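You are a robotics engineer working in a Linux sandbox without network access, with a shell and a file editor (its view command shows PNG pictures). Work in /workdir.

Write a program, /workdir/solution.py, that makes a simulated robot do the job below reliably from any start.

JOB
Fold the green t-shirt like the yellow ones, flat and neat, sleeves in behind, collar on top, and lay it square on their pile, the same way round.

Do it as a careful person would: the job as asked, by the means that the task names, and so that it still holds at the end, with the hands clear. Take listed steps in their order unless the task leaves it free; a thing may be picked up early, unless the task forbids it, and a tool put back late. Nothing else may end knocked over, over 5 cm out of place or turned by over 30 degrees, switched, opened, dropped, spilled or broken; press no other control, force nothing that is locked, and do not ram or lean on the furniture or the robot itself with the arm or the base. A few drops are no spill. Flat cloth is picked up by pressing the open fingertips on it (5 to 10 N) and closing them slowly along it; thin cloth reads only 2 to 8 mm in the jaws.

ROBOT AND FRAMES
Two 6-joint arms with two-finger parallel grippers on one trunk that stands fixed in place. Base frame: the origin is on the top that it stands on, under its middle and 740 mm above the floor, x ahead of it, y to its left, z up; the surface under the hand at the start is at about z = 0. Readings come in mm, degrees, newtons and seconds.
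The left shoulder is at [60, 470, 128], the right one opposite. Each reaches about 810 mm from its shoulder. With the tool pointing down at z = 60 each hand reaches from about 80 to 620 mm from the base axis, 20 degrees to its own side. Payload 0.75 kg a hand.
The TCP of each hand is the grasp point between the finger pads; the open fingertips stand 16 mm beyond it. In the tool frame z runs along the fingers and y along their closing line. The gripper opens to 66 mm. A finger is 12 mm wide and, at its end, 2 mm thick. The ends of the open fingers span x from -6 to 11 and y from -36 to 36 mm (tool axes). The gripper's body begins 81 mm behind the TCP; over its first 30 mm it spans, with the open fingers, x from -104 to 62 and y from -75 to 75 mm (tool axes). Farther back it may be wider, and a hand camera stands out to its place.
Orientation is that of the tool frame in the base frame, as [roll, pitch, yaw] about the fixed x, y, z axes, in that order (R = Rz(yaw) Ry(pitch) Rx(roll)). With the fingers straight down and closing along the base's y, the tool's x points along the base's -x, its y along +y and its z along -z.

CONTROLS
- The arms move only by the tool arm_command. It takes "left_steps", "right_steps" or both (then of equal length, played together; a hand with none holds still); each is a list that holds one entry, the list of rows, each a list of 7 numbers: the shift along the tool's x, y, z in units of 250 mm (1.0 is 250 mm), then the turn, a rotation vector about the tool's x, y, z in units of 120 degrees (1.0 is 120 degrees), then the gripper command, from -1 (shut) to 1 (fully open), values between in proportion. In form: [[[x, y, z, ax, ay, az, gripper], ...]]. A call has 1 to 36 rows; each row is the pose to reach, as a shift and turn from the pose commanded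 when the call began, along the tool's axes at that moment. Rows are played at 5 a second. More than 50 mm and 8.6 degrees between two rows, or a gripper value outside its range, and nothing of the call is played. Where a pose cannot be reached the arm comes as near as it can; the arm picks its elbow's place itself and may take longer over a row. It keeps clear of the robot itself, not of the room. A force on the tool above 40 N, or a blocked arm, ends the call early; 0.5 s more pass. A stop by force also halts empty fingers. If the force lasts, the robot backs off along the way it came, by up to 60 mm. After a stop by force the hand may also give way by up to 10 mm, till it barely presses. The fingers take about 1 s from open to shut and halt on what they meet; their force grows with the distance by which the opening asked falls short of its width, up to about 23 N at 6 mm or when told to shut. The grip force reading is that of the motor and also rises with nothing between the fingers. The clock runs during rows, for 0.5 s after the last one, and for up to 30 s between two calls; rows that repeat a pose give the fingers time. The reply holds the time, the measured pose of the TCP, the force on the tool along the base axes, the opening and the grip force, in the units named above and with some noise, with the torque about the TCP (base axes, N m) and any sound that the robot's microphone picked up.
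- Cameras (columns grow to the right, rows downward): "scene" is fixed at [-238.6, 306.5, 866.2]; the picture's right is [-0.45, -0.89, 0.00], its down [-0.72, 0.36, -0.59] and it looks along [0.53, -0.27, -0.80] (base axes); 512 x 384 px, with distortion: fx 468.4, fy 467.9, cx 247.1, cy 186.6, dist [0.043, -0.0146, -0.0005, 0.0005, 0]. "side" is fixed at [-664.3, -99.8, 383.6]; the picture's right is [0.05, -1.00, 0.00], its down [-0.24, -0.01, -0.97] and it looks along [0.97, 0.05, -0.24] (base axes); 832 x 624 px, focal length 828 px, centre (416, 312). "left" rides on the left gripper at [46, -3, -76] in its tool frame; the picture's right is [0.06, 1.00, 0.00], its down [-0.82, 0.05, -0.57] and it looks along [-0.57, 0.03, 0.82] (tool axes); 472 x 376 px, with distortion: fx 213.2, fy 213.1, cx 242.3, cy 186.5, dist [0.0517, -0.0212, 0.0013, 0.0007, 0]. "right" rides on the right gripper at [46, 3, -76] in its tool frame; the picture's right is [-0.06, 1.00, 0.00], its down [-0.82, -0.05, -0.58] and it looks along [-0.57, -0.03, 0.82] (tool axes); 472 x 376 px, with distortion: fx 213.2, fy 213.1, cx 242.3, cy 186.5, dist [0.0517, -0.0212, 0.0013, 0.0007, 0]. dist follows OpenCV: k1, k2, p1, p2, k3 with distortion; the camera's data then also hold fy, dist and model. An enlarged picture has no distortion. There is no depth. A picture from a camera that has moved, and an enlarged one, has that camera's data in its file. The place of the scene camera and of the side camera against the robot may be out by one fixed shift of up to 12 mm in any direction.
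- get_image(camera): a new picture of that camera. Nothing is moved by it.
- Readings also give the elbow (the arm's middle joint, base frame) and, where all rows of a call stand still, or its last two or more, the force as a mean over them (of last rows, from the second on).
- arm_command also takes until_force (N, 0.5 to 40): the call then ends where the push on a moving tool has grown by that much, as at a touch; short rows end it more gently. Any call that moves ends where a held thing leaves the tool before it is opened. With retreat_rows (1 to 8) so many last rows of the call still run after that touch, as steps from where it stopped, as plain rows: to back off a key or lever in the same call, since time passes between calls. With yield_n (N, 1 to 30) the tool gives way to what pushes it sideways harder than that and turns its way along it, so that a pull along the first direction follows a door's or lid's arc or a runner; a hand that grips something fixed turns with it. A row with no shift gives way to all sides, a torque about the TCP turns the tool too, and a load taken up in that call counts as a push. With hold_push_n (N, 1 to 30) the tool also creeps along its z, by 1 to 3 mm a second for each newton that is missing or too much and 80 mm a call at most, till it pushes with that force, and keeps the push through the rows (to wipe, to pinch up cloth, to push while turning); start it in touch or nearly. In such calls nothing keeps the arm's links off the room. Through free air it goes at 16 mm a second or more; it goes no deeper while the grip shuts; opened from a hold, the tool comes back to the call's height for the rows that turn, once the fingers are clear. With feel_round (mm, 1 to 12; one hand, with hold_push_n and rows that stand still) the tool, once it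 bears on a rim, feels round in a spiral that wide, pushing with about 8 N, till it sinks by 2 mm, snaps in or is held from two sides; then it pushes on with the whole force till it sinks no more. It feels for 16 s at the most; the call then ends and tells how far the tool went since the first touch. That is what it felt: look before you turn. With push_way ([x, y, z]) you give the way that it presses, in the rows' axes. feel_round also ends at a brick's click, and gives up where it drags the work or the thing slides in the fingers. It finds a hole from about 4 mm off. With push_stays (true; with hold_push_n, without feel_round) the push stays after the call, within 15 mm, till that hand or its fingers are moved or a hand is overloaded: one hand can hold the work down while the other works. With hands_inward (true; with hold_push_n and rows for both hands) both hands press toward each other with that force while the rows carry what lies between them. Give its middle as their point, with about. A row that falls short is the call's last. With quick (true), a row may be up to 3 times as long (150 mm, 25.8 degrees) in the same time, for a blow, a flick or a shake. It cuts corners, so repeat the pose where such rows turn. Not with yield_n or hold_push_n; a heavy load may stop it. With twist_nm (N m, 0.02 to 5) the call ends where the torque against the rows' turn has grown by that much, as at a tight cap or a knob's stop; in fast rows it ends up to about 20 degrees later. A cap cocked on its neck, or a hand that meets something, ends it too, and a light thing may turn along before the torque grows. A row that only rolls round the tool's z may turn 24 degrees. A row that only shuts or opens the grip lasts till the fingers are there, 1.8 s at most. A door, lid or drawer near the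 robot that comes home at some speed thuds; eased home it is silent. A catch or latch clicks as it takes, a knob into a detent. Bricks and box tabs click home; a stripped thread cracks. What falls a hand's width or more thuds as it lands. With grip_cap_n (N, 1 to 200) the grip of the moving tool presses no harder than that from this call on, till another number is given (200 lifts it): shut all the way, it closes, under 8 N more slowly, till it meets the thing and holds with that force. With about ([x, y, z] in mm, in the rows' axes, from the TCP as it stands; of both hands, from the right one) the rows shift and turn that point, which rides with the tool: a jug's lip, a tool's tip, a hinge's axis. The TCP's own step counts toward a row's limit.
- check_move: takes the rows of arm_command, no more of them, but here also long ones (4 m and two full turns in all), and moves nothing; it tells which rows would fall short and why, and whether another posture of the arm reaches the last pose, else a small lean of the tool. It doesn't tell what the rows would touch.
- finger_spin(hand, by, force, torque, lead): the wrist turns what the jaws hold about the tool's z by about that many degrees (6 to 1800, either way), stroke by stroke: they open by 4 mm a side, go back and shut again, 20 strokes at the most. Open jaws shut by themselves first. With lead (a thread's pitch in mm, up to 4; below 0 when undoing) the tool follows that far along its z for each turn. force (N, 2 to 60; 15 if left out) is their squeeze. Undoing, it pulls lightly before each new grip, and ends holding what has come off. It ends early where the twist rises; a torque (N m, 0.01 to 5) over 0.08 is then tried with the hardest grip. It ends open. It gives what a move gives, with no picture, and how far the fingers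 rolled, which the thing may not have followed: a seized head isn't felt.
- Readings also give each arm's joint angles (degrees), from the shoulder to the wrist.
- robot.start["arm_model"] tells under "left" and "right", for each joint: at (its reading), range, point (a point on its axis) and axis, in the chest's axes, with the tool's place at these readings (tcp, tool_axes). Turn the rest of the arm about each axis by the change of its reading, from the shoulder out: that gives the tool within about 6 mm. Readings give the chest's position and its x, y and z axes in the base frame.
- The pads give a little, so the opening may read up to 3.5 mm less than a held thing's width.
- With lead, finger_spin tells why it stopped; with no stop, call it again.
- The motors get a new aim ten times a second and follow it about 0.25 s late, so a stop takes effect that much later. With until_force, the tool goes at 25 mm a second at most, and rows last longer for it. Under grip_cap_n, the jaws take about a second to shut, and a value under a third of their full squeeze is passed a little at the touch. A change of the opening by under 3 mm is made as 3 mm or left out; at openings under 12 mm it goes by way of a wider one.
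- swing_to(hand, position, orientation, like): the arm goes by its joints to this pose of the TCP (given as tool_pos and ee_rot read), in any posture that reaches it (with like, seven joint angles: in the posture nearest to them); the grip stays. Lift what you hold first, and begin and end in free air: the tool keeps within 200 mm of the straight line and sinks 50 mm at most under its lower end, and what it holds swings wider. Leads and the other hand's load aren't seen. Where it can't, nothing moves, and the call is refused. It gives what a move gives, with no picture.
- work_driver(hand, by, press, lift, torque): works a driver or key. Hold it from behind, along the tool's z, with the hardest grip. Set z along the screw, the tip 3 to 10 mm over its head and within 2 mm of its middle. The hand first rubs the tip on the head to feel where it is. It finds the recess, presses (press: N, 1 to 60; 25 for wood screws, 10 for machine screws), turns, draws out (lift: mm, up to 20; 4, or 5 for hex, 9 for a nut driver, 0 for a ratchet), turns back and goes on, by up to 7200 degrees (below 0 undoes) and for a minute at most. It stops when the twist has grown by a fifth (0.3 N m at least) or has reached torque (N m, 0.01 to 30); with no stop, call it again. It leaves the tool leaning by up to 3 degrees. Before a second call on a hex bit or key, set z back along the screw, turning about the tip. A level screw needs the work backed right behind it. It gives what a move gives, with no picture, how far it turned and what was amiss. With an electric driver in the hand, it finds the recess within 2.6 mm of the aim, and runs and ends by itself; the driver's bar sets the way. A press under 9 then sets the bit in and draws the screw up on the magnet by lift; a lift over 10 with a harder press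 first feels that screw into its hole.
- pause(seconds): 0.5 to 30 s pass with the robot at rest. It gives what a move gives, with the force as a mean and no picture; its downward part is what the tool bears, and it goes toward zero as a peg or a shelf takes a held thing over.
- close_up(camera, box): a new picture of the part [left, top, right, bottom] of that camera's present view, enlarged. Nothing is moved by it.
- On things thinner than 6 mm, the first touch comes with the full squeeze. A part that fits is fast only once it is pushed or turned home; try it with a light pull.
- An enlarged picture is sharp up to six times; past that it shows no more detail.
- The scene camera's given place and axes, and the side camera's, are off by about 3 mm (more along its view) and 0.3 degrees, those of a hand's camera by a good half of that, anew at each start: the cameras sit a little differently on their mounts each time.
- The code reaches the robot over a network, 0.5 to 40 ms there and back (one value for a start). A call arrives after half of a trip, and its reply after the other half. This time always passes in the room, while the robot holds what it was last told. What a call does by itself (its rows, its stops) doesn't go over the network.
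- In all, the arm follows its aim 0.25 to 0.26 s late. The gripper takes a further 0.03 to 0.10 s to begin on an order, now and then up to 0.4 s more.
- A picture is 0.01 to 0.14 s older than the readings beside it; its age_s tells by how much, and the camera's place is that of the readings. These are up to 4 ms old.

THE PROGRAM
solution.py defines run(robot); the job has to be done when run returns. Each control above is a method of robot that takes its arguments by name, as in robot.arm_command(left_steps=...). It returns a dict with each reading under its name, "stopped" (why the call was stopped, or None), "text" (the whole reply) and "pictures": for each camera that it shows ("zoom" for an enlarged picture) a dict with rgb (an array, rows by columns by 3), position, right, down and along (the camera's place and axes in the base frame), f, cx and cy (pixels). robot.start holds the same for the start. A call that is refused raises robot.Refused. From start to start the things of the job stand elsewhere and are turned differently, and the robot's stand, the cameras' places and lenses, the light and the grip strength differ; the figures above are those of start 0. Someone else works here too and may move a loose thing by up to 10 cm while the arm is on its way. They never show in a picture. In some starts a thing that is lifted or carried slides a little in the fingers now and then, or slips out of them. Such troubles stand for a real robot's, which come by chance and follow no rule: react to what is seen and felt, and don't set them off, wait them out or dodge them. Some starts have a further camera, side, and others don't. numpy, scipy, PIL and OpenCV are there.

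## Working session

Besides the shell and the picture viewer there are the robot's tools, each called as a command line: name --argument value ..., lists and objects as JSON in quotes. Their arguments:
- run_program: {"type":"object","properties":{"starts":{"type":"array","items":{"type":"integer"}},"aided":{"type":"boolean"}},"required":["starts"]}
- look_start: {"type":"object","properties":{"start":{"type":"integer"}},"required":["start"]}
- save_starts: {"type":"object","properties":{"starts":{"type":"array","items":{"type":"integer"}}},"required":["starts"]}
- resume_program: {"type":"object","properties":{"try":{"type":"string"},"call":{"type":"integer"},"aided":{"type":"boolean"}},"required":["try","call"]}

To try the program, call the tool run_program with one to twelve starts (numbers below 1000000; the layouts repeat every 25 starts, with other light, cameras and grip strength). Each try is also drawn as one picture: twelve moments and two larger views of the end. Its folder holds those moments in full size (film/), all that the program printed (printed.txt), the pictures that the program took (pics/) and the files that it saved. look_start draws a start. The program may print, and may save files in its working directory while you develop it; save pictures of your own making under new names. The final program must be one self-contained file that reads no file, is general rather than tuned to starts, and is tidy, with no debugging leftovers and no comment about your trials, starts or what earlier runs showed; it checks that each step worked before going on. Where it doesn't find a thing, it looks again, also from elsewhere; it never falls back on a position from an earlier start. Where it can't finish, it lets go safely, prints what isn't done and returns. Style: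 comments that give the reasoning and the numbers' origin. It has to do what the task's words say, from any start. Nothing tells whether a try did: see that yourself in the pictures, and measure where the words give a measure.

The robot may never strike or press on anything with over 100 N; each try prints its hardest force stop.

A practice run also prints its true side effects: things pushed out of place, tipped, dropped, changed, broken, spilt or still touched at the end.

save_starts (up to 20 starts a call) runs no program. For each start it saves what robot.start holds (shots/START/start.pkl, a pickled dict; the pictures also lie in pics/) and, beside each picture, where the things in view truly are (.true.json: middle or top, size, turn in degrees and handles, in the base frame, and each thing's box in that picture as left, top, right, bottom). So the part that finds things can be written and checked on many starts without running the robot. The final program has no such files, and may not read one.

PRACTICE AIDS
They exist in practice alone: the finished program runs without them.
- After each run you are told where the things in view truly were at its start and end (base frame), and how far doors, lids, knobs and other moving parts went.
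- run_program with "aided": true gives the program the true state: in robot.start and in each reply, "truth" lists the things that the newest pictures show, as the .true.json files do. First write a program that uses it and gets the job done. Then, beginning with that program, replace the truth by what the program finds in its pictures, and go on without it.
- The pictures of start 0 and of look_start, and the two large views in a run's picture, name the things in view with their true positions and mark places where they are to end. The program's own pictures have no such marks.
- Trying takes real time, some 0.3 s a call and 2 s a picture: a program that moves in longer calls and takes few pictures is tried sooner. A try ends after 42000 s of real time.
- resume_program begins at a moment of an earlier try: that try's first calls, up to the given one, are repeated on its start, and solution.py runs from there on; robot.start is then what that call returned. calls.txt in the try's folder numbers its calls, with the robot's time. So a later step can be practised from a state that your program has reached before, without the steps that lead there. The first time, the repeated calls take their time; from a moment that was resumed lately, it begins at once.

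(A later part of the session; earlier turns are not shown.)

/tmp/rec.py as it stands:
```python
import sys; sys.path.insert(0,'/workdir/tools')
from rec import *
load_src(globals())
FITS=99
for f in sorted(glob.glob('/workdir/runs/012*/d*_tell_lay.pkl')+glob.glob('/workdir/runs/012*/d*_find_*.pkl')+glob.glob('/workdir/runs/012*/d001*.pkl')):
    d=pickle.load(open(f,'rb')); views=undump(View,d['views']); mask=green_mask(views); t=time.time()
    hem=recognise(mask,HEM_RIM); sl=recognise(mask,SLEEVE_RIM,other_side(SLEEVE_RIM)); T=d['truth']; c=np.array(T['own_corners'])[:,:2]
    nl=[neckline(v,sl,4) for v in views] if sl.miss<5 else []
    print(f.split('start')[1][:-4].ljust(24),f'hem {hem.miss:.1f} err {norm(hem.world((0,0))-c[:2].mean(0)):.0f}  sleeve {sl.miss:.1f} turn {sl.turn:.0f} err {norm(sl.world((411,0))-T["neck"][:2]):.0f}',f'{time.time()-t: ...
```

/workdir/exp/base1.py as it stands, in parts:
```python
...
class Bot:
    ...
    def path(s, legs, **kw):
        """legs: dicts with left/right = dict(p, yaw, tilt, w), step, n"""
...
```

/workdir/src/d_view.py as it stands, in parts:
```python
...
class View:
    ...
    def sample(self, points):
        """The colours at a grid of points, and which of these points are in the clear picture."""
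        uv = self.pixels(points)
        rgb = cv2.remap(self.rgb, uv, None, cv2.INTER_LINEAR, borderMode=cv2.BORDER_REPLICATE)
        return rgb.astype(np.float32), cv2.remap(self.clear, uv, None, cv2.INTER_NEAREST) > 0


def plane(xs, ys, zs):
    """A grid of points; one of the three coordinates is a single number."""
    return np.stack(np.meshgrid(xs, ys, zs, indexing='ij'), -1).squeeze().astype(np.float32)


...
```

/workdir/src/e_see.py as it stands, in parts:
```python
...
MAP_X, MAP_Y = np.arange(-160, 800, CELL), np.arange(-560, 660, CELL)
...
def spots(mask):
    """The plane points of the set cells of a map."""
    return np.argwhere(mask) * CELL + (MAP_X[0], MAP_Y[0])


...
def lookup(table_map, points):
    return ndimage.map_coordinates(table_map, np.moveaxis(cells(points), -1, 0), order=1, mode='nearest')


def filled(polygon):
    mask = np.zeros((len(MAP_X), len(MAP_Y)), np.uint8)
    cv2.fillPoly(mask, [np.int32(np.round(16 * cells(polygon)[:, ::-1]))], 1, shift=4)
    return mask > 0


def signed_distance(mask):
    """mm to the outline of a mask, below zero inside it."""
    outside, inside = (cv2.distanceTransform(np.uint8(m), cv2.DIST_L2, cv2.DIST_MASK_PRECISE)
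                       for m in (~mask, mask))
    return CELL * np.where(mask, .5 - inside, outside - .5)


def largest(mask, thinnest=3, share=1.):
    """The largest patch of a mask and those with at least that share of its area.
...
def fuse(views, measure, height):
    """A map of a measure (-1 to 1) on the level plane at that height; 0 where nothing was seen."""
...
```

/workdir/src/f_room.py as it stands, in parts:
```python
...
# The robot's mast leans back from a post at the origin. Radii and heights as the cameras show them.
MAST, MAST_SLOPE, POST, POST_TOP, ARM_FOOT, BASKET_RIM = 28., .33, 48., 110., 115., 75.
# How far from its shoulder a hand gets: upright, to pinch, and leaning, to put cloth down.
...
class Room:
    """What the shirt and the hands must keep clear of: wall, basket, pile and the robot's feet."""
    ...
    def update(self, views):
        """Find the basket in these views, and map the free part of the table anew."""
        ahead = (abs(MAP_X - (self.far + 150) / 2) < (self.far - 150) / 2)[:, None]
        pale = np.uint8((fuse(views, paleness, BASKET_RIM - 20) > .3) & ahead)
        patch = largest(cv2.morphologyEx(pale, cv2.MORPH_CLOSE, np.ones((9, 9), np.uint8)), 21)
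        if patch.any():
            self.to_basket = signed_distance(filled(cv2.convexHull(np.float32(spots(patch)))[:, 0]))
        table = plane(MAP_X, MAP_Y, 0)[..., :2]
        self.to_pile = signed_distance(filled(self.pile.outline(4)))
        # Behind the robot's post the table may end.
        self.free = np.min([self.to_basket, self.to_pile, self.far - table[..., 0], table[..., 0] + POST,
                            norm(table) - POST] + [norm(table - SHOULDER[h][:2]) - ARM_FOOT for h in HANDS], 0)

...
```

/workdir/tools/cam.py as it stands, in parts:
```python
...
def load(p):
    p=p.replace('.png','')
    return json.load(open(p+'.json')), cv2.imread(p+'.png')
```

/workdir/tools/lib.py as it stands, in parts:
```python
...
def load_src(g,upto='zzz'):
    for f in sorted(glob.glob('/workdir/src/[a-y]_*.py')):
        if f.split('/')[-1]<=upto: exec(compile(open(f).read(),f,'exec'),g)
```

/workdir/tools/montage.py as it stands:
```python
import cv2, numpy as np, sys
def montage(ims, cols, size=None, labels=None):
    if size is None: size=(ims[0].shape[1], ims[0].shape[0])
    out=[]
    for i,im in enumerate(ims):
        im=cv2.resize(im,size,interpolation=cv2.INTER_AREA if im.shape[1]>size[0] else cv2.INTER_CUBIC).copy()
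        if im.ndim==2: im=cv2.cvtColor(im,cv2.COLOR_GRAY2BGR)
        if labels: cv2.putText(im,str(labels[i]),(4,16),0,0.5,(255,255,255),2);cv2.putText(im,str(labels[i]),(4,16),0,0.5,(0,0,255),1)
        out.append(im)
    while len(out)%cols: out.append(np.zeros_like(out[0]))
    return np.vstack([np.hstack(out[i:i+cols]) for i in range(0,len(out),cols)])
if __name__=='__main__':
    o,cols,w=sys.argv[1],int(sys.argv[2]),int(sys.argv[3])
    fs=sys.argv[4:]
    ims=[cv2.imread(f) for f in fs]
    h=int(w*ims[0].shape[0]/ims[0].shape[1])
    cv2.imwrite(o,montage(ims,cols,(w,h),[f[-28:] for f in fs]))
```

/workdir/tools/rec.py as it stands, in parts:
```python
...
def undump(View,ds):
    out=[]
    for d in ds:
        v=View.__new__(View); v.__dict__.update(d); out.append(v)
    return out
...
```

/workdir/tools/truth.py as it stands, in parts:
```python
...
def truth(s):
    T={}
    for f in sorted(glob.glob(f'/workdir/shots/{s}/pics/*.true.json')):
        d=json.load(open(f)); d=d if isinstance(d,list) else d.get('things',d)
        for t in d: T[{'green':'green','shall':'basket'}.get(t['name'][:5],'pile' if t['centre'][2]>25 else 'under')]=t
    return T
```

```bash
cd /workdir; cat tools/sim.py | head -150; cat tools/kin_all.sh; cat tools/rec.py
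```

```text
"""Cheap stand-in world (one-layer cloth, no self-contact, ideal arms) for logic tests: sim.py START [seed]"""
import sys, os, pickle, time, importlib.util, shutil, numpy as np, cv2
sys.path.insert(0,'/workdir/tools')
from truth import truth
from scipy.spatial import Delaunay
from scipy import sparse
from scipy.spatial.transform import Rotation as Rot
S=int(sys.argv[1]); SEED=int(sys.argv[2]) if len(sys.argv)>2 else 0
d=f'/tmp/sim/{SEED}_start{S}'; shutil.rmtree(d,ignore_errors=True); os.makedirs(d); os.chdir(d)
sp=importlib.util.spec_from_file_location('sol','/workdir/solution.py');M=importlib.util.module_from_spec(sp);sp.loader.exec_module(M)
M.calibrate=lambda views,wall:({v.camera:np.zeros(12 if v.camera in M.HANDS else 6) for v in views},999)
rng=np.random.default_rng(SEED+S*100); T=truth(S); TP=T.get('pile') or dict(centre=[58,-198],yaw=-68)
PC,PH=np.array(TP['centre'][:2],float),TP['yaw']+90; BK=np.array(T['basket']['centre'][:2]); FARX=BK[0]+180; MU=float(os.environ.get('MU',.5))
class Cloth:
    def __init__(s):
        H=np.array([M.HEM,M.ARMPIT,M.CUFF,M.SLEEVE,M.SEAM,M.COLLAR_TIP,M.NAPE]); out=np.vstack([H,(H*[1,-1])[::-1]]); rim=M.along(np.vstack([out,out[:1]]),19); c=np.float32(out)
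        g=np.array([(i*16.5,(j+.5*(i%2))*19) for i in range(32) for j in range(-16,17)]); g=g[[cv2.pointPolygonTest(c,tuple(map(float,p)),True)>9 for p in g]]
        P=s.P=np.vstack([rim,g]); t=Delaunay(P).simplices; ar=lambda t:((P[t[:,1]]-P[t[:,0]])*(P[t[:,2]]-P[t[:,0]])[:,::-1]*[1,-1]).sum(1)/2
        t=t[[cv2.pointPolygonTest(c,tuple(map(float,p)),True)>1 for p in P[t].mean(1)]]; s.tri=t; A=abs(ar(t)); n=len(P); E={}
        for k,(a,b,c_) in enumerate(t):
            for i,j,o in((a,b,c_),(b,c_,a),(c_,a,b)): E.setdefault((min(i,j),max(i,j)),[]).append((o,k))
        e=np.array(list(E)); s.D=sparse.csr_matrix((np.tile([1.,-1],len(e)),(np.repeat(np.arange(len(e)),2),e.ravel())),(len(e),n)); s.DT=s.D.T.tocsr(); s.L=np.linalg.norm(s.D@P,axis=1)
        K=sparse.lil_matrix((n,n))
        for (i,j),os_ in E.items():
            if len(os_)==2:
                idx=[i,j,os_[0][0],os_[1][0]]; w=np.linalg.svd(np.c_[P[idx],np.ones(4)].T)[2][-1]; w=w/abs(w[2])*s.L[0]/(2*A[os_[0][1]]/np.linalg.norm(P[i]-P[j]))/s.L[0]
                K[np.ix_(idx,idx)]+=np.outer(w,w)*((P[i]-P[j])**2).sum()/(A[os_[0][1]]+A[os_[1][1]])*2
        s.K=K.tocsr()*9810*14**3*(A.sum()/n)**-1    # per unit node mass; bending length 20 mm
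        s.k=2.2e6; s.x=np.c_[P,np.full(n,2.)]; s.v=0*s.x; s.pins={}; s.calm=0
        s.corner=[int(np.linalg.norm(P-p,axis=1).argmin()) for p in(M.HEM,M.HEM*[1,-1],M.SLEEVE*[1,-1],M.SLEEVE,M.NAPE)]
    def ground(s):
        q=M.placed(s.x[:,:2]-PC,0,-PH); inside=np.minimum(110-abs(q[:,0]),90-abs(q[:,1])); return 2+np.clip(inside*2+20,0,38)
    def run(s,T,a,b):
        if not s.pins and s.calm>2: return
        dt=4e-4; n=int(T/dt); x,v=s.x,s.v; x0=x.copy()
        P=[(i,a[h][0]+loc@a[h][1].T,b[h][0]+loc@b[h][1].T) for h,(i,loc) in s.pins.items()]
        for k in range(n):
            if k%10==0: g=s.ground()
            dd=s.D@x; l=np.sqrt(np.einsum('ij,ij->i',dd,dd))+1e-6; w=s.k*(s.L/l-1); w[w>0]*=.3
            f=s.DT@(dd*w[:,None]-(s.D@v)*100)-s.K@x; f[:,2]-=9810; v+=dt*f; v*=1-dt*3
            push=np.clip((g-x[:,2])/dt,None,150)-v[:,2]; c=push>0
            if c.any():
                vt=v[c,:2]; sp=np.sqrt((vt*vt).sum(1))+1e-9; v[c,:2]=vt*np.maximum(1-MU*push[c]/sp,0)[:,None]; v[c,2]+=push[c]
            for i,p,q in P: v[i]=(p+(q-p)*(k+1)/n-x[i])/dt*.2
            x+=dt*v
        s.calm=s.calm+1 if abs(x-x0).max()<.5 and not s.pins else 0
class Refused(Exception): pass
class Robot:
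    Refused=Refused
    def __init__(s):
        s.st=pickle.load(open(f'/workdir/shots/{S}/start.pkl','rb')); s.t=0; s.w={h:66. for h in M.HANDS}; s.c=c=Cloth(); s.frames=[]
        s.pose={h:(np.array(s.st[h+'_tool_pos']),Rot.from_euler('xyz',s.st[h+'_ee_rot'],degrees=True).as_matrix()) for h in M.HANDS}
        s.mount={h:(s.pose[h][1].T@(s.st['pictures'][h]['position']-s.pose[h][0]),s.pose[h][1].T@np.array([s.st['pictures'][h][k] for k in('right','down','along')]).T) for h in M.HANDS}
        if os.environ.get('KIN') or os.environ.get('FLAT'): c.x[:,:2]+=1000; s.start=s.reading(); s.start['pictures']={k:s.picture(k) for k in('scene','left','right')}; return
        c.x[:,:2]=M.placed((c.P-[220,0])*[1,rng.choice([-1,1])],[1000,1000],rng.uniform(0,360)); i=int(np.linalg.norm(c.P-[rng.uniform(150,260),rng.uniform(-70,70)],axis=1).argmin()); c.pins['x']=([i],np.zeros((1,3))); p=c.x[i].copy(); I=np.eye(3)
        for dz,tt in((420,1.5),(0,1),(-380,1.5)): q=p+[0,0,dz]; c.run(tt,{'x':(p,I)},{'x':(q,I)}); p=q
        c.pins={}; c.x[:,:2]+=T['green']['centre'][:2]-c.x[:,:2].mean(0); c.run(.3,0,0)
        s.start=s.reading(); s.start['pictures']={k:s.picture(k) for k in('scene','left','right')}
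    def reading(s):
        r=dict(time=s.t,stopped=None,text=''); x=s.c.x
        for h in M.HANDS:
            p,R=s.pose[h]; q=M.inverse(h,p,R); q[[0,3,5]]*=-M.SIDE[h]
            r.update({h+'_tool_pos':p.copy(),h+'_ee_rot':Rot.from_matrix(R).as_euler('xyz',degrees=True),h+'_gripper_width':3. if h in s.c.pins else round(s.w[h]),h+'_grip_force':0,h+'_ft_force':[0,0,0],h+'_joint angles':[q[0],q[1],0,*q[2:]]})
        r['truth']=[dict(name='green',centre=x.mean(0),own_corners=x[s.c.corner[:4]].copy(),neck=x[s.c.corner[4]].copy(),top_z=round(x[:,2].max()))]
        return r
    def arm_command(s,**k):
        hs=[h for h in M.HANDS if h+'_steps' in k]; n=len(k[hs[0]+'_steps'][0]); assert 1<=n<=36; p0=dict(s.pose); s.cmd=getattr(s,'cmd',dict(s.pose)); p0=dict(s.cmd)
        for i in range(n):
            a=dict(s.pose); T=.2
            for h in hs:
                r=np.array(k[h+'_steps'][0][i]); p=p0[h][0]+p0[h][1]@r[:3]*250; R=p0[h][1]@Rot.from_rotvec(r[3:6]*120,degrees=True).as_matrix()
                assert np.linalg.norm(p-s.cmd[h][0])<=50 and np.degrees(Rot.from_matrix(R@s.cmd[h][1].T).magnitude())<=8.6 and abs(r[6])<=1
                s.cmd[h]=(p,R); tip=p+16*R[:,2]; s.pose[h]=(p+[0,0,max(0,3-tip[2])],R); w=(r[6]+1)*33
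                if w!=s.w[h] and np.linalg.norm(p-a[h][0])<9: T=.6
                if w==0 and s.w[h]>0:
                    dist=np.linalg.norm((s.c.x-tip)*[1,1,.4],axis=1); idx=np.argsort(dist)[:4]; idx=idx[dist[idx]<15]
                    if len(idx): s.c.pins[h]=(idx,(s.c.x[idx]-s.pose[h][0])@R*[.7,.5,0]+[0,0,14])
                if w>0: s.c.pins.pop(h,None)
                s.w[h]=w
            s.c.run(T,a,s.pose); s.t+=T
        s.c.run(.5,s.pose,s.pose); s.t+=.5
        if s.c.calm<3: s.frames.append(s.top())
        return s.reading()
    def picture(s,cam):
        pic=dict(s.st['pictures'][cam])
        if cam in M.HANDS:
            p,R=s.pose[cam]; A=R@s.mount[cam][1]; pic.update(position=p+R@s.mount[cam][0],right=A[:,0],down=A[:,1],along=A[:,2])
        v=M.View(cam,pic,s.reading()); H,W=pic['rgb'].shape[:2]
        if not hasattr(s,'rays'): s.rays={}
        if cam not in s.rays: s.rays[cam]=v.rays(np.mgrid[:H,:W][::-1].reshape(2,-1).T)
        ray=s.rays[cam]@v.axes.T; hit=lambda z:np.where(ray[:,2:]<-1e-3,v.pos[:2]+ray[:,:2]*((z-v.pos[2])/np.minimum(ray[:,2:],-1e-3)),9999)
        im=np.tile(np.uint8([140,80,60]),(H*W,1)); t=hit(0); im[(t[:,0]<FARX)&(t[:,0]>FARX-770)&(abs(t[:,1])<620)]=(215,160,90)
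        for z in(20,45,70): im[(abs(hit(z)-BK)<[120,155]).all(1)]=(200,185,165)
        for z in(10,25,38): q=M.placed(hit(z)-PC,0,-PH); on=(abs(q)<[110,90]).all(1); im[on]=(215,182,80)
        im[on&(abs(np.hypot(q[:,0]-100,q[:,1])-52)<6)]=(180,143,60); im=im.reshape(H,W,3)
        uv=v.pixels(s.c.x)[s.c.tri]
        for tr in uv[(uv>-999).all((1,2))]: cv2.fillConvexPoly(im,np.int32(tr*16),(60,125,75),shift=4)
        im[cv2.erode(1-v.clear,np.ones((9,9),np.uint8))>0]=25; pic['rgb']=im; return pic
    def get_image(s,camera): r=s.reading(); r['pictures']={camera:s.picture(camera)}; return r
    def top(s):
        im=np.full((400,400,3),60,np.uint8); px=lambda p:np.int32((np.array([480,730])-np.asarray(p)[...,1::-1])/2.3)
        cv2.line(im,tuple(px([FARX,500])),tuple(px([FARX,-500])),(0,0,200)); cv2.circle(im,tuple(px([0,0])),20,(0,0,0),-1)
        cv2.fillPoly(im,[px(M.placed([[110,90],[-110,90],[-110,-90],[110,-90]],PC,PH))],(60,180,200)); cv2.rectangle(im,tuple(px(BK-[120,155])),tuple(px(BK+[120,155])),(200,200,200),-1)
        X=s.c.x[s.c.tri]; nz=np.cross(X[:,1]-X[:,0],X[:,2]-X[:,0]); nz=nz[:,2]/(np.linalg.norm(nz,axis=1)+1e-9); cnt=np.zeros((400,400),np.uint8)
        for k in np.argsort(X[...,2].mean(1)): z=X[k,:,2].mean(); cv2.fillConvexPoly(im,px(X[k]),(int(60+z*.35),int(110+60*abs(nz[k])),20) if nz[k]>0 else (int(60+z*.35),int(110+60*abs(nz[k])),140))
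        for i,k in enumerate(s.c.corner): cv2.putText(im,'HHSSn'[i],tuple(px(s.c.x[k])+[-4,4]),0,.4,(255,255,255))
        for h in M.HANDS:
            q=M.inverse(h,*s.pose[h])
            for c_,r in zip(*M.body(h,q)): cv2.circle(im,tuple(px(c_)),int(r/2.3),(0,0,0),1)
        cv2.putText(im,f'{s.t:.0f} '+'/'.join(getattr(M,'STACK',[])[-2:]),(3,392),0,.42,(255,255,255)); return im
r=Robot(); t=time.time(); M.LOOP=24
class Done(Exception): pass
def planned(f,fn):
    place=f.room.place; got=[]
    def spy(*a): got.append(place(*a)); raise Done
    M.save_state=lambda *a:0; f.room.place=spy
    try: fn()
    except Done: pass
    del f.room.place; return got[0]
def put(lie,P): r.c.x[:,:2]=lie.world(P); r.c.x[:,2]=2; r.c.v*=0; r.c.pins={}
if os.environ.get('KIN'):
    # kinematics only: the cloth jumps to the ideal state after each step
    r.c.run=lambda *a:0; M.ATTEMPTS=1
    def reflect(P,a,b):
        n=M.unit(M.heading(b-a)+90); d=(P-a)@n; return P-2*np.minimum(d,0)[:,None]*n
    def after(name,fn):
        old=getattr(M.Folder,name)
        def new(f,*a): out=old(f,*a); pins=r.c.pins; fn(f,out); r.c.pins=pins; return out
        setattr(M.Folder,name,new)
    q=M.placed(r.c.P-M.SLEEVE,0,-M.heading(M.HEM*[1,-1]-M.SLEEVE)); c3=np.array(T['green']['own_corners'][3][:2]); cc=np.array(T['green']['centre'][:2])
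    put(M.Lie(c3,M.heading(cc-c3)),np.c_[np.minimum(q[:,0],215-.25*abs(q[:,1])),q[:,1]*.3])
    after('trail',lambda f,lie:put(lie,np.c_[(510-q[:,0])*.4,q[:,1]*.2]))
    LAST={}; place=M.Room.place
    def spy(*a): LAST['lie']=place(*a); return LAST['lie']
    M.Room.place=spy
    def diag(f,_):
        P=reflect(r.c.P,M.SLEEVE*[1,-1],M.HEM); P=M.placed(P-M.HEM,0,90-M.heading(M.SLEEVE*[1,-1]-M.HEM))+(0,-255); put(LAST['lie'],P*[-1,1-2*(SEED%2)])
    after('lay_diagonal',diag)
    def whole(f,_):
        LAST['n']=LAST.get('n',0)+1
        put(LAST['lie'],r.c.P-(375,0) if LAST['n']==1 else (r.c.P-(14,0))*[-1,1])
    after('lay_by',whole)
    M.Folder.front_up=(lambda old:lambda f,*a:(old(f,*a),LAST['n']>(SEED>=2))[1])(M.Folder.front_up)
    after('fold_sides',lambda f,lie:put(lie,np.c_[r.c.P[:,0],np.where(abs(r.c.P[:,1])>94,np.sign(r.c.P[:,1])*(188-abs(r.c.P[:,1])),r.c.P[:,1])]))
try: M.run(r)
finally:
    from montage import montage
    F=[f for i,f in enumerate(r.frames)]
    F=F or [r.top()]
    cv2.imwrite('film.png',montage(F,10,(200,200)) if len(F)>30 else montage(F,6,(330,330))); pickle.dump(F,open('frames.pkl','wb'))
#!/bin/bash
# kin_all.sh SEED : 0 kind R, 1 kind L, 2 with a hem lay
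seq 0 24 | xargs -P 2 -I{} sh -c "KIN=1 OMP_NUM_THREADS=1 python3 tools/sim.py {} $1 2>&1 | grep -v \"^{} $1 robot\" | tail -3 | sed \"s/^/{}: /\""
import sys; sys.path.insert(0,'/workdir/tools')
from lib import *
def undump(View,ds):
    out=[]
    for d in ds:
        v=View.__new__(View); v.__dict__.update(d); out.append(v)
    return out
class FakeRobot:
    start={'pictures':{'scene':0,'left':0,'right':0,'side':0}}
class FakeArms:
    robot=FakeRobot()
```

```bash
cd /workdir; cat tools/truth.py tools/lib.py; cat runs/013_start323/printed.txt | head -30; python3 - <<'E'
import json,glob
f=glob.glob('/workdir/shots/23/pics/*scene*.true.json')[0]
for t in json.load(open(f)) if isinstance(json.load(open(f)),list) else json.load(open(f))['things']: print(t)
E
```

```text
import json,glob
def truth(s):
    T={}
    for f in sorted(glob.glob(f'/workdir/shots/{s}/pics/*.true.json')):
        d=json.load(open(f)); d=d if isinstance(d,list) else d.get('things',d)
        for t in d: T[{'green':'green','shall':'basket'}.get(t['name'][:5],'pile' if t['centre'][2]>25 else 'under')]=t
    return T
import sys,glob,pickle,time; sys.path.insert(0,'/workdir/tools')
def load_src(g,upto='zzz'):
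    for f in sorted(glob.glob('/workdir/src/[a-y]_*.py')):
        if f.split('/')[-1]<=upto: exec(compile(open(f).read(),f,'exec'),g)
Setback: the shirt would not lie flat on its back
Setback: stopped in row 5 (left hand): the force on the tool passed its limit at 49 N (the readings are from after the stop); the commanded pose is now the measured one
{'name': 'green t-shirt', 'centre': [124.0, 139.0, 22.0], 'corners': [[137.0, 28.0, 15.0], [220.0, 139.0, 17.0], [98.0, 247.0, 11.0], [6.0, 89.0, 5.0]], 'top_z': 65.0, 'own_corners': [[145.0, 88.0, 3.0], [119.0, 144.0, 2.0], [188.0, 169.0, 1.0], [8.0, 100.0, 2.0]], 'lies_open': 0.22, 'neck': [91.0, 187.0, 2.0], 'box': [140, 235, 249, 323]}
{'name': 'shallow washing basket', 'centre': [400.0, 420.0, 35.0], 'size': [310.0, 240.0, 70.0], 'yaw': -90.0, 'tilt': 0, 'foot_top_z': [0.0, 70.0], 'box': [-5, 148, 148, 236]}
{'name': 'folded yellow t-shirt', 'centre': [106.0, -224.0, 31.0], 'size': [189.0, 229.0, 21.0], 'yaw': -107.0, 'tilt': 0, 'foot_top_z': [21.0, 42.0], 'box': [326, 225, 418, 314]}
{'name': 'folded yellow t-shirt', 'centre': [105.0, -219.0, 10.0], 'size': [189.0, 229.0, 21.0], 'yaw': -110.0, 'tilt': 0, 'foot_top_z': [-2.0, 22.0], 'box': [321, 236, 410, 324]}
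```

```bash
cd /workdir; cat > tools/baskets.py <<'E'
import sys; sys.path.insert(0,'/workdir/tools')
from rec import *
from truth import truth
load_src(globals())
np.set_printoptions(precision=0,suppress=True)
for d in sorted(glob.glob('/workdir/runs/01[23]_start*')):
    s=int(d.split('start')[1]); T=truth(s%25); b=T['basket']
    views=undump(View,pickle.load(open(glob.glob(d+'/d001*')[0],'rb'))['views'])
    room=Room(views); p=spots(room.to_basket<0); c=np.array(b['centre'][:2])
    print(s,b['yaw'],c,'lo',p.min(0)-(c-[120,155]),'hi',p.max(0)-(c+[120,155]),'far',room.far-c[0])
E
python3 tools/baskets.py
```

```text
200 -90.0 [400. 520.] lo [22.  0.] hi [ 22. -18.] far 175.0
201 -90.0 [500. 470.] lo [-2. 40.] hi [10. 32.] far 177.5
202 -90.0 [500. 370.] lo [ 2. 42.] hi [22. 22.] far 182.5
203 -90.0 [400. 520.] lo [32. 40.] hi [ 38. -18.] far 187.5
206 -90.0 [500. 470.] lo [-5. 38.] hi [45. 32.] far 180.0
207 -90.0 [450. 520.] lo [ 2. -2.] hi [ 18. -18.] far 180.0
208 -90.0 [500. 470.] lo [-15.  18.] hi [12. 32.] far 177.5
209 -90.0 [450. 520.] lo [-35.   0.] hi [ 25. -18.] far 177.5
211 -90.0 [500. 420.] lo [ 0. 22.] hi [20. 45.] far 180.0
212 -90.0 [500. 470.] lo [-5. 40.] hi [10. 32.] far 175.0
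214 -90.0 [500. 470.] lo [-5. 35.] hi [12. 32.] far 175.0
218 -90.0 [500. 470.] lo [10. 40.] hi [18. 32.] far 177.5
300 -90.0 [400. 520.] lo [-8. -2.] hi [ 18. -18.] far 175.0
301 -90.0 [500. 470.] lo [-10.  40.] hi [ 8. 32.] far 177.5
302 -90.0 [500. 370.] lo [10. 42.] hi [20. 18.] far 182.5
303 -90.0 [400. 520.] lo [32. 38.] hi [ 30. -18.] far 187.5
304 -90.0 [450. 420.] lo [20. 38.] hi [58. 82.] far 180.0
310 -90.0 [500. 470.] lo [-8. 38.] hi [18. 32.] far 177.5
313 -90.0 [500. 370.] lo [-2. 25.] hi [15. 22.] far 172.5
314 -90.0 [500. 470.] lo [-15.  38.] hi [10. 32.] far 172.5
317 -90.0 [450. 520.] lo [38. 35.] hi [ 12. -18.] far 175.0
319 -90.0 [500. 520.] lo [-15.  35.] hi [ 12. -18.] far 175.0
322 -90.0 [500. 470.] lo [-2. 38.] hi [20. 32.] far 180.0
323 -90.0 [400. 420.] lo [42. 40.] hi [25. 58.] far 180.0
```

```bash
cd /workdir; python3 - <<'E'
import cv2,glob,sys,numpy as np
sys.path.insert(0,'tools')
from montage import montage
print(sorted(x.split('/')[-1] for x in glob.glob('runs/013_start323/s0[56]*')))
fs=sorted(glob.glob('runs/013_start323/s0*'))
fs=[f for f in fs if 52<=int(f.split('/s')[-1][:3])<=62]
cv2.imwrite('view/t.jpg',montage([cv2.imread(f)[:,:832] for f in fs],3,(630,472),[f[-20:] for f in fs]))
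E
grep -E '> (lay|guide|carry) |TIPS' runs/013_start323/log.txt | sed -n '22,36p' | cut -c1-260
```

```text
['s050_release.jpg', 's053_release.jpg', 's055_nip.jpg', 's057_carry.jpg', 's058_lay_by.jpg', 's059_release.jpg', 's061_nip.jpg', 's063_trail.jpg', 's064_trail.jpg', 's065_nip.jpg', 's067_carry.jpg', 's068_lay_diagonal.jpg', 's069_release.jpg']
        POSES {left:P([502. 150.  42.],y27,l[9. 5.]),right:P([ 380. -300.  330.],y90,l[0. 0.])} TIPS [499. 153.  20.] [ 379. -300.  333.]
      > guide ({left:[502. 150. 130.]},{left:[502. 150. 330.]},{left:[329.  -2. 545.]}) t=136 real=2480
        POSES {left:P([329.  -2. 545.],y3,l[ 37. -65.]),right:P([ 380. -300.  330.],y90,l[0. 0.])} TIPS [335. -11. 525.] [ 379. -300.  332.]
      > guide ({left:[ 82. 246. 260.]}) t=140 real=2590
        POSES {left:P([ 82. 246. 260.],y-22,l[  1. -15.]),right:P([ 380. -300.  330.],y90,l[0. 0.])} TIPS [ 84. 244. 259.] [ 379. -300.  332.]
        POSES {left:P([ 82. 246. 260.],y-22,l[  1. -15.]),right:P([275.  70.  39.],y112,l[0. 0.])} TIPS [ 83. 246. 258.] [277.  67.  32.]
    > lay (493.7,340,((10,250),(-230,170),(-330,130)),((left,(-250,-15),610.0),(right,(-250,15),610.0)),range(-30, 31, 5)) t=155 real=2960
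      > carry ({left:[113. 294. 385.],right:[  70. -198.  385.]}) t=155 real=2961
        > guide ({left:[ 74. 252. 304.],right:[266.  41. 160.]},{left:[ 64. 269. 354.],right:[232. -30. 298.]},{left:[ 78. 289. 379.],right:[ 157. -128.  368.]},{left:[113. 294. 385.],right:[  70. -198.  385.]}) t=155 real=2961
          POSES {left:P([113. 294. 385.],y-74,l[0. 0.]),right:P([  70. -198.  385.],y59,l[ 1. 15.])} TIPS [111. 294. 385.] [  68. -190.  380.]
      > guide ({left:[517. 258.  15.],right:[ 473. -233.   15.]}) t=160 real=3088
        POSES {left:P([517. 258.  15.],y-74,l[12.  9.]),right:P([ 473. -233.   15.],y59,l[0. 0.])} TIPS [512. 258.  16.] [ 470. -233.   17.]
        POSES {left:P([515. 254.  55.],y-74,l[12.  9.]),right:P([ 477. -234.   55.],y59,l[0. 0.])} TIPS [512. 258.  34.] [ 473. -236.   38.]
        POSES {left:P([433. 256.  41.],y-45,l[-14.  14.]),right:P([231.  56.  39.],y135,l[0. 0.])} TIPS [427. 256.  22.] [235.  52.  21.]
    > lay (283.5,376.3,((40,60),(0,165),(-120,185),(-401.3,160)),((right,(5,-100),610.0),(left,(-361.3,-95),610.0)),range(-50, -9, 5)) t=181 real=3434
```

View /workdir/view/t.jpg

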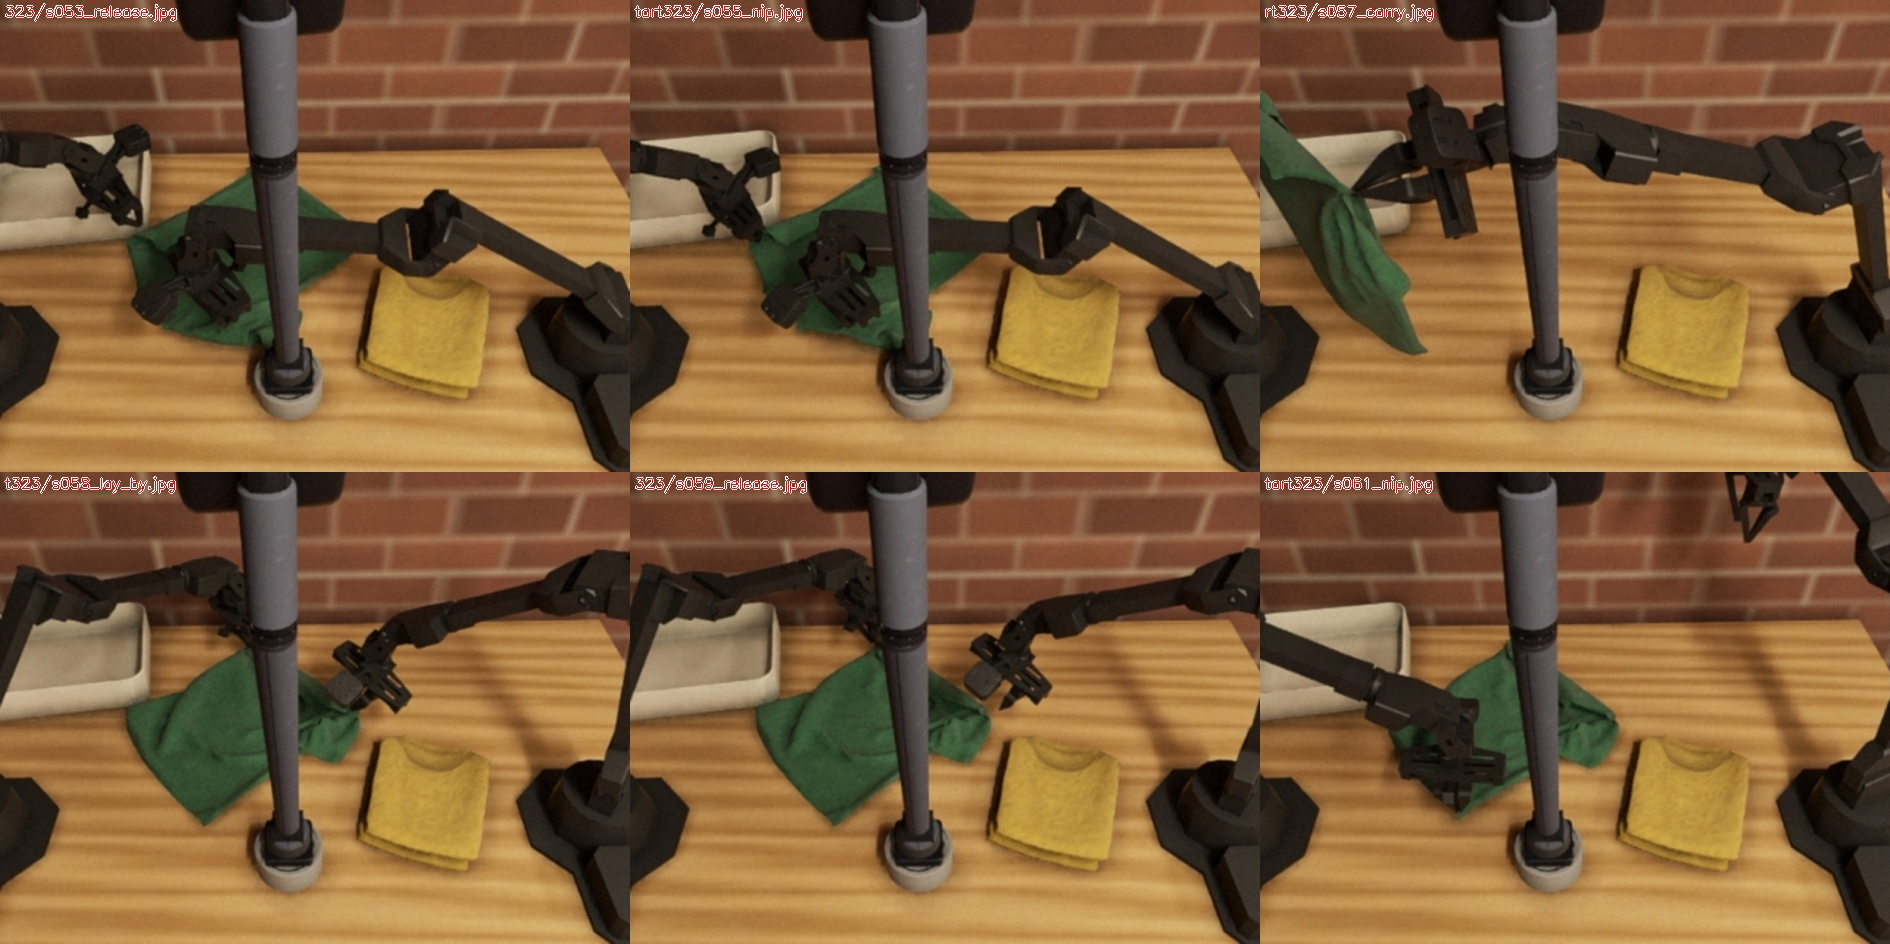

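```bash
cd /workdir; cat > /tmp/b.py <<'E'
import sys; sys.path.insert(0,'/workdir/tools')
from rec import *
from truth import truth
from montage import montage
load_src(globals())
ims=[]
for s in (301,303,304,323):
    T=truth(s%25); c=np.array(T['basket']['centre'][:2])
    views=undump(View,pickle.load(open(glob.glob(f'/workdir/runs/013_start{s}/d001*')[0],'rb'))['views'])
    xs,ys=np.arange(c[0]+220,c[0]-220,-1.5),np.arange(c[1]+220,c[1]-280,-1.5)
    px=lambda p:tuple(np.int32([(ys[0]-p[1])/1.5,(xs[0]-p[0])/1.5]).tolist())
    for k in (8,10,12,14,16):
        rgb,seen=views[k].sample(plane(xs,ys,70)); im=np.uint8(rgb*(.3+.7*seen[...,None]))[...,::-1].copy()
        cv2.rectangle(im,px(c+[120,155]),px(c-[120,155]),(0,0,255),1); ims.append(im)
    m=lookup(fuse(views,paleness,55),plane(xs,ys,0)[...,:2]); im=cv2.cvtColor(np.uint8(127+127*m),cv2.COLOR_GRAY2BGR); cv2.rectangle(im,px(c+[120,155]),px(c-[120,155]),(0,0,255),1); ims.append(im)
cv2.imwrite('/workdir/view/t.jpg',montage(ims,6,(316,280)))
E
python3 /tmp/b.py
```

```text
(no output)
```

View /workdir/view/t.jpg

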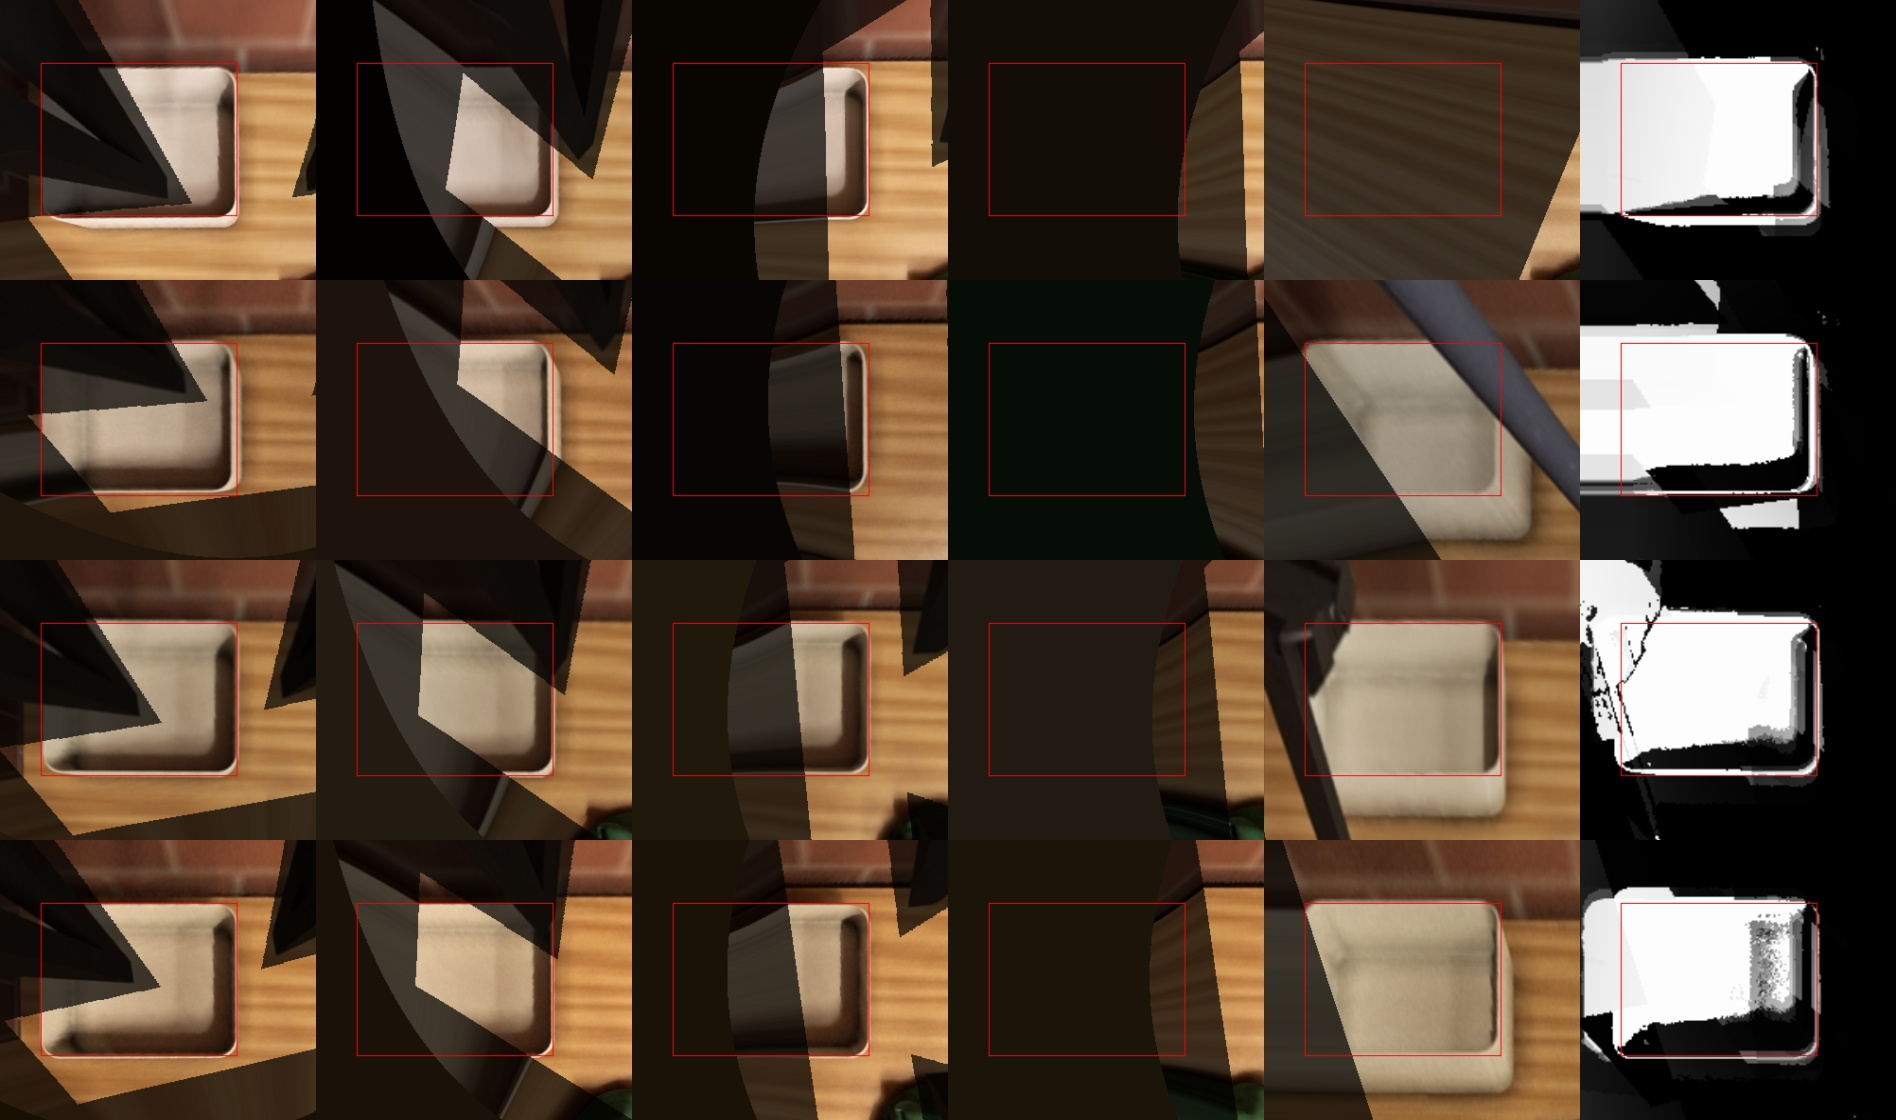

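```bash
cd /workdir; python3 - <<'E'
import re
s=open('src/f_room.py').read()
old=s[s.index("        ahead = (abs(MAP_X"):s.index("        table = plane(MAP_X")]
new='''        ahead = (abs(MAP_X - (self.far + 150) / 2) < (self.far - 150) / 2)[:, None]
        pale = (fuse(views, paleness, BASKET_RIM) > 0) & ahead
        floor = largest(pale, 21)
        if floor.any():
            # Up to 45 mm of shadow part the basket's floor from its rim.
            basket = spots(largest(pale & (signed_distance(floor) < 55), 2, share=.002))
            self.to_basket = signed_distance(filled(cv2.convexHull(np.float32(basket))[:, 0]))
'''
s=s.replace(old,new).replace('115., 75.','115., 72.')
open('src/f_room.py','w').write(s)
E
python3 tools/baskets.py; cat tools/places.py
```

```text
200 -90.0 [400. 520.] lo [ 2. -8.] hi [ -2. -18.] far 175.0
201 -90.0 [500. 470.] lo [-15.  -2.] hi [ 0. 12.] far 177.5
202 -90.0 [500. 370.] lo [-5. -2.] hi [10.  2.] far 182.5
203 -90.0 [400. 520.] lo [15. -2.] hi [ 15. -18.] far 187.5
206 -90.0 [500. 470.] lo [-8. -5.] hi [60. 15.] far 180.0
207 -90.0 [450. 520.] lo [  2. -10.] hi [ 60. -92.] far 180.0
208 -90.0 [500. 470.] lo [-18.   2.] hi [-2. 12.] far 177.5
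209 -90.0 [450. 520.] lo [-48.  -8.] hi [  0. -18.] far 177.5
211 -90.0 [500. 420.] lo [-2. -2.] hi [10.  8.] far 180.0
212 -90.0 [500. 470.] lo [-35.  -5.] hi [-2. -2.] far 175.0
214 -90.0 [500. 470.] lo [-18.  -2.] hi [-2.  8.] far 175.0
218 -90.0 [500. 470.] lo [-12.  -5.] hi [-2.  0.] far 177.5
300 -90.0 [400. 520.] lo [-15. -10.] hi [ -2. -18.] far 175.0
301 -90.0 [500. 470.] lo [-15.  -5.] hi [-2. 12.] far 177.5
302 -90.0 [500. 370.] lo [-5. -2.] hi [ 5. -2.] far 182.5
303 -90.0 [400. 520.] lo [10. -2.] hi [ 60. -18.] far 187.5
304 -90.0 [450. 420.] lo [2. 0.] hi [55. 28.] far 180.0
310 -90.0 [500. 470.] lo [-10.  -5.] hi [40. 25.] far 177.5
313 -90.0 [500. 370.] lo [-10.  -2.] hi [2. 2.] far 172.5
314 -90.0 [500. 470.] lo [-52.  -5.] hi [-5.  2.] far 172.5
317 -90.0 [450. 520.] lo [ 2. -5.] hi [  5. -18.] far 175.0
319 -90.0 [500. 520.] lo [-15.  -5.] hi [ 52. -72.] far 175.0
322 -90.0 [500. 470.] lo [-38.  -5.] hi [12. 15.] far 180.0
323 -90.0 [400. 420.] lo [15. 40.] hi [ 5. 20.] far 180.0
"""Draw the planner's placements on the true layouts."""
import sys; sys.path.insert(0,'/workdir/tools')
import numpy as np, cv2, importlib.util, os, types
from truth import truth
from montage import montage
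os.makedirs('/tmp/pl',exist_ok=True); os.chdir('/tmp/pl')
sp=importlib.util.spec_from_file_location('sol','/workdir/solution.py');M=importlib.util.module_from_spec(sp);sp.loader.exec_module(M)
def room_of(S):
    T=truth(S); TP=T.get('pile') or dict(centre=[58,-198],yaw=-68); BK=np.array(T['basket']['centre'][:2])
    room=M.Room.__new__(M.Room); room.far=BK[0]+180; p=room.pile=M.Pile.__new__(M.Pile); p.middle=np.array(TP['centre'][:2],float); p.heading=TP['yaw']+90; p.length,p.width,p.top=222,183,40
    room.to_basket=M.signed_distance(M.filled(BK+np.array([[120,155],[-120,155],[-120,-155],[120,-155]]))); M.fuse=lambda *a:np.zeros((len(M.MAP_X),len(M.MAP_Y))); room.update([]); return room,T
if __name__=='__main__':
  ims=[]
  for S in range(25):
    room,T=room_of(S); f=M.Folder.__new__(M.Folder); f.room=room; f.arms=types.SimpleNamespace(reading={'time':0}); got=[]
    class Done(Exception): pass
    place=room.place
    def spy(o,v,h): r=place(o,v,h); got.append((o,v,r)); raise Done
    room.place=spy; M.dump=lambda *a,**k:0
    for fn in (f.trail,f.lay_taut,f.lay_flat):
        try: fn()
        except Done: pass
    im=np.uint8(np.where(room.free[...,None]>0,(230,230,230),(120,120,120))).copy(); px=lambda p:np.int32(M.cells(p)[...,::-1]); txt=[]
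    for (o,v,(org,turn)),c in zip(got,((200,120,0),(0,0,200),(0,130,0))):
        W=M.placed(o,org,turn); cv2.polylines(im,[px(W)],True,c,2)
        inner=M.lookup(room.free,M.spots(M.filled(W))).min(); reach=min(r-M.norm(M.placed(p,org,turn)-M.SHOULDER[h][:2]) for h,p,r in v)
        txt.append(f'{turn} free {inner:.0f} reach {reach:.0f}')
    print(S,'far',room.far,'pile',room.pile.middle,' | '.join(txt))
    im=im[::-1,::-1].copy(); cv2.putText(im,str(S),(5,25),0,.9,(0,0,0),2); ims.append(im)
  cv2.imwrite('/workdir/view/places.png',montage(ims,5,(366,288)))
```

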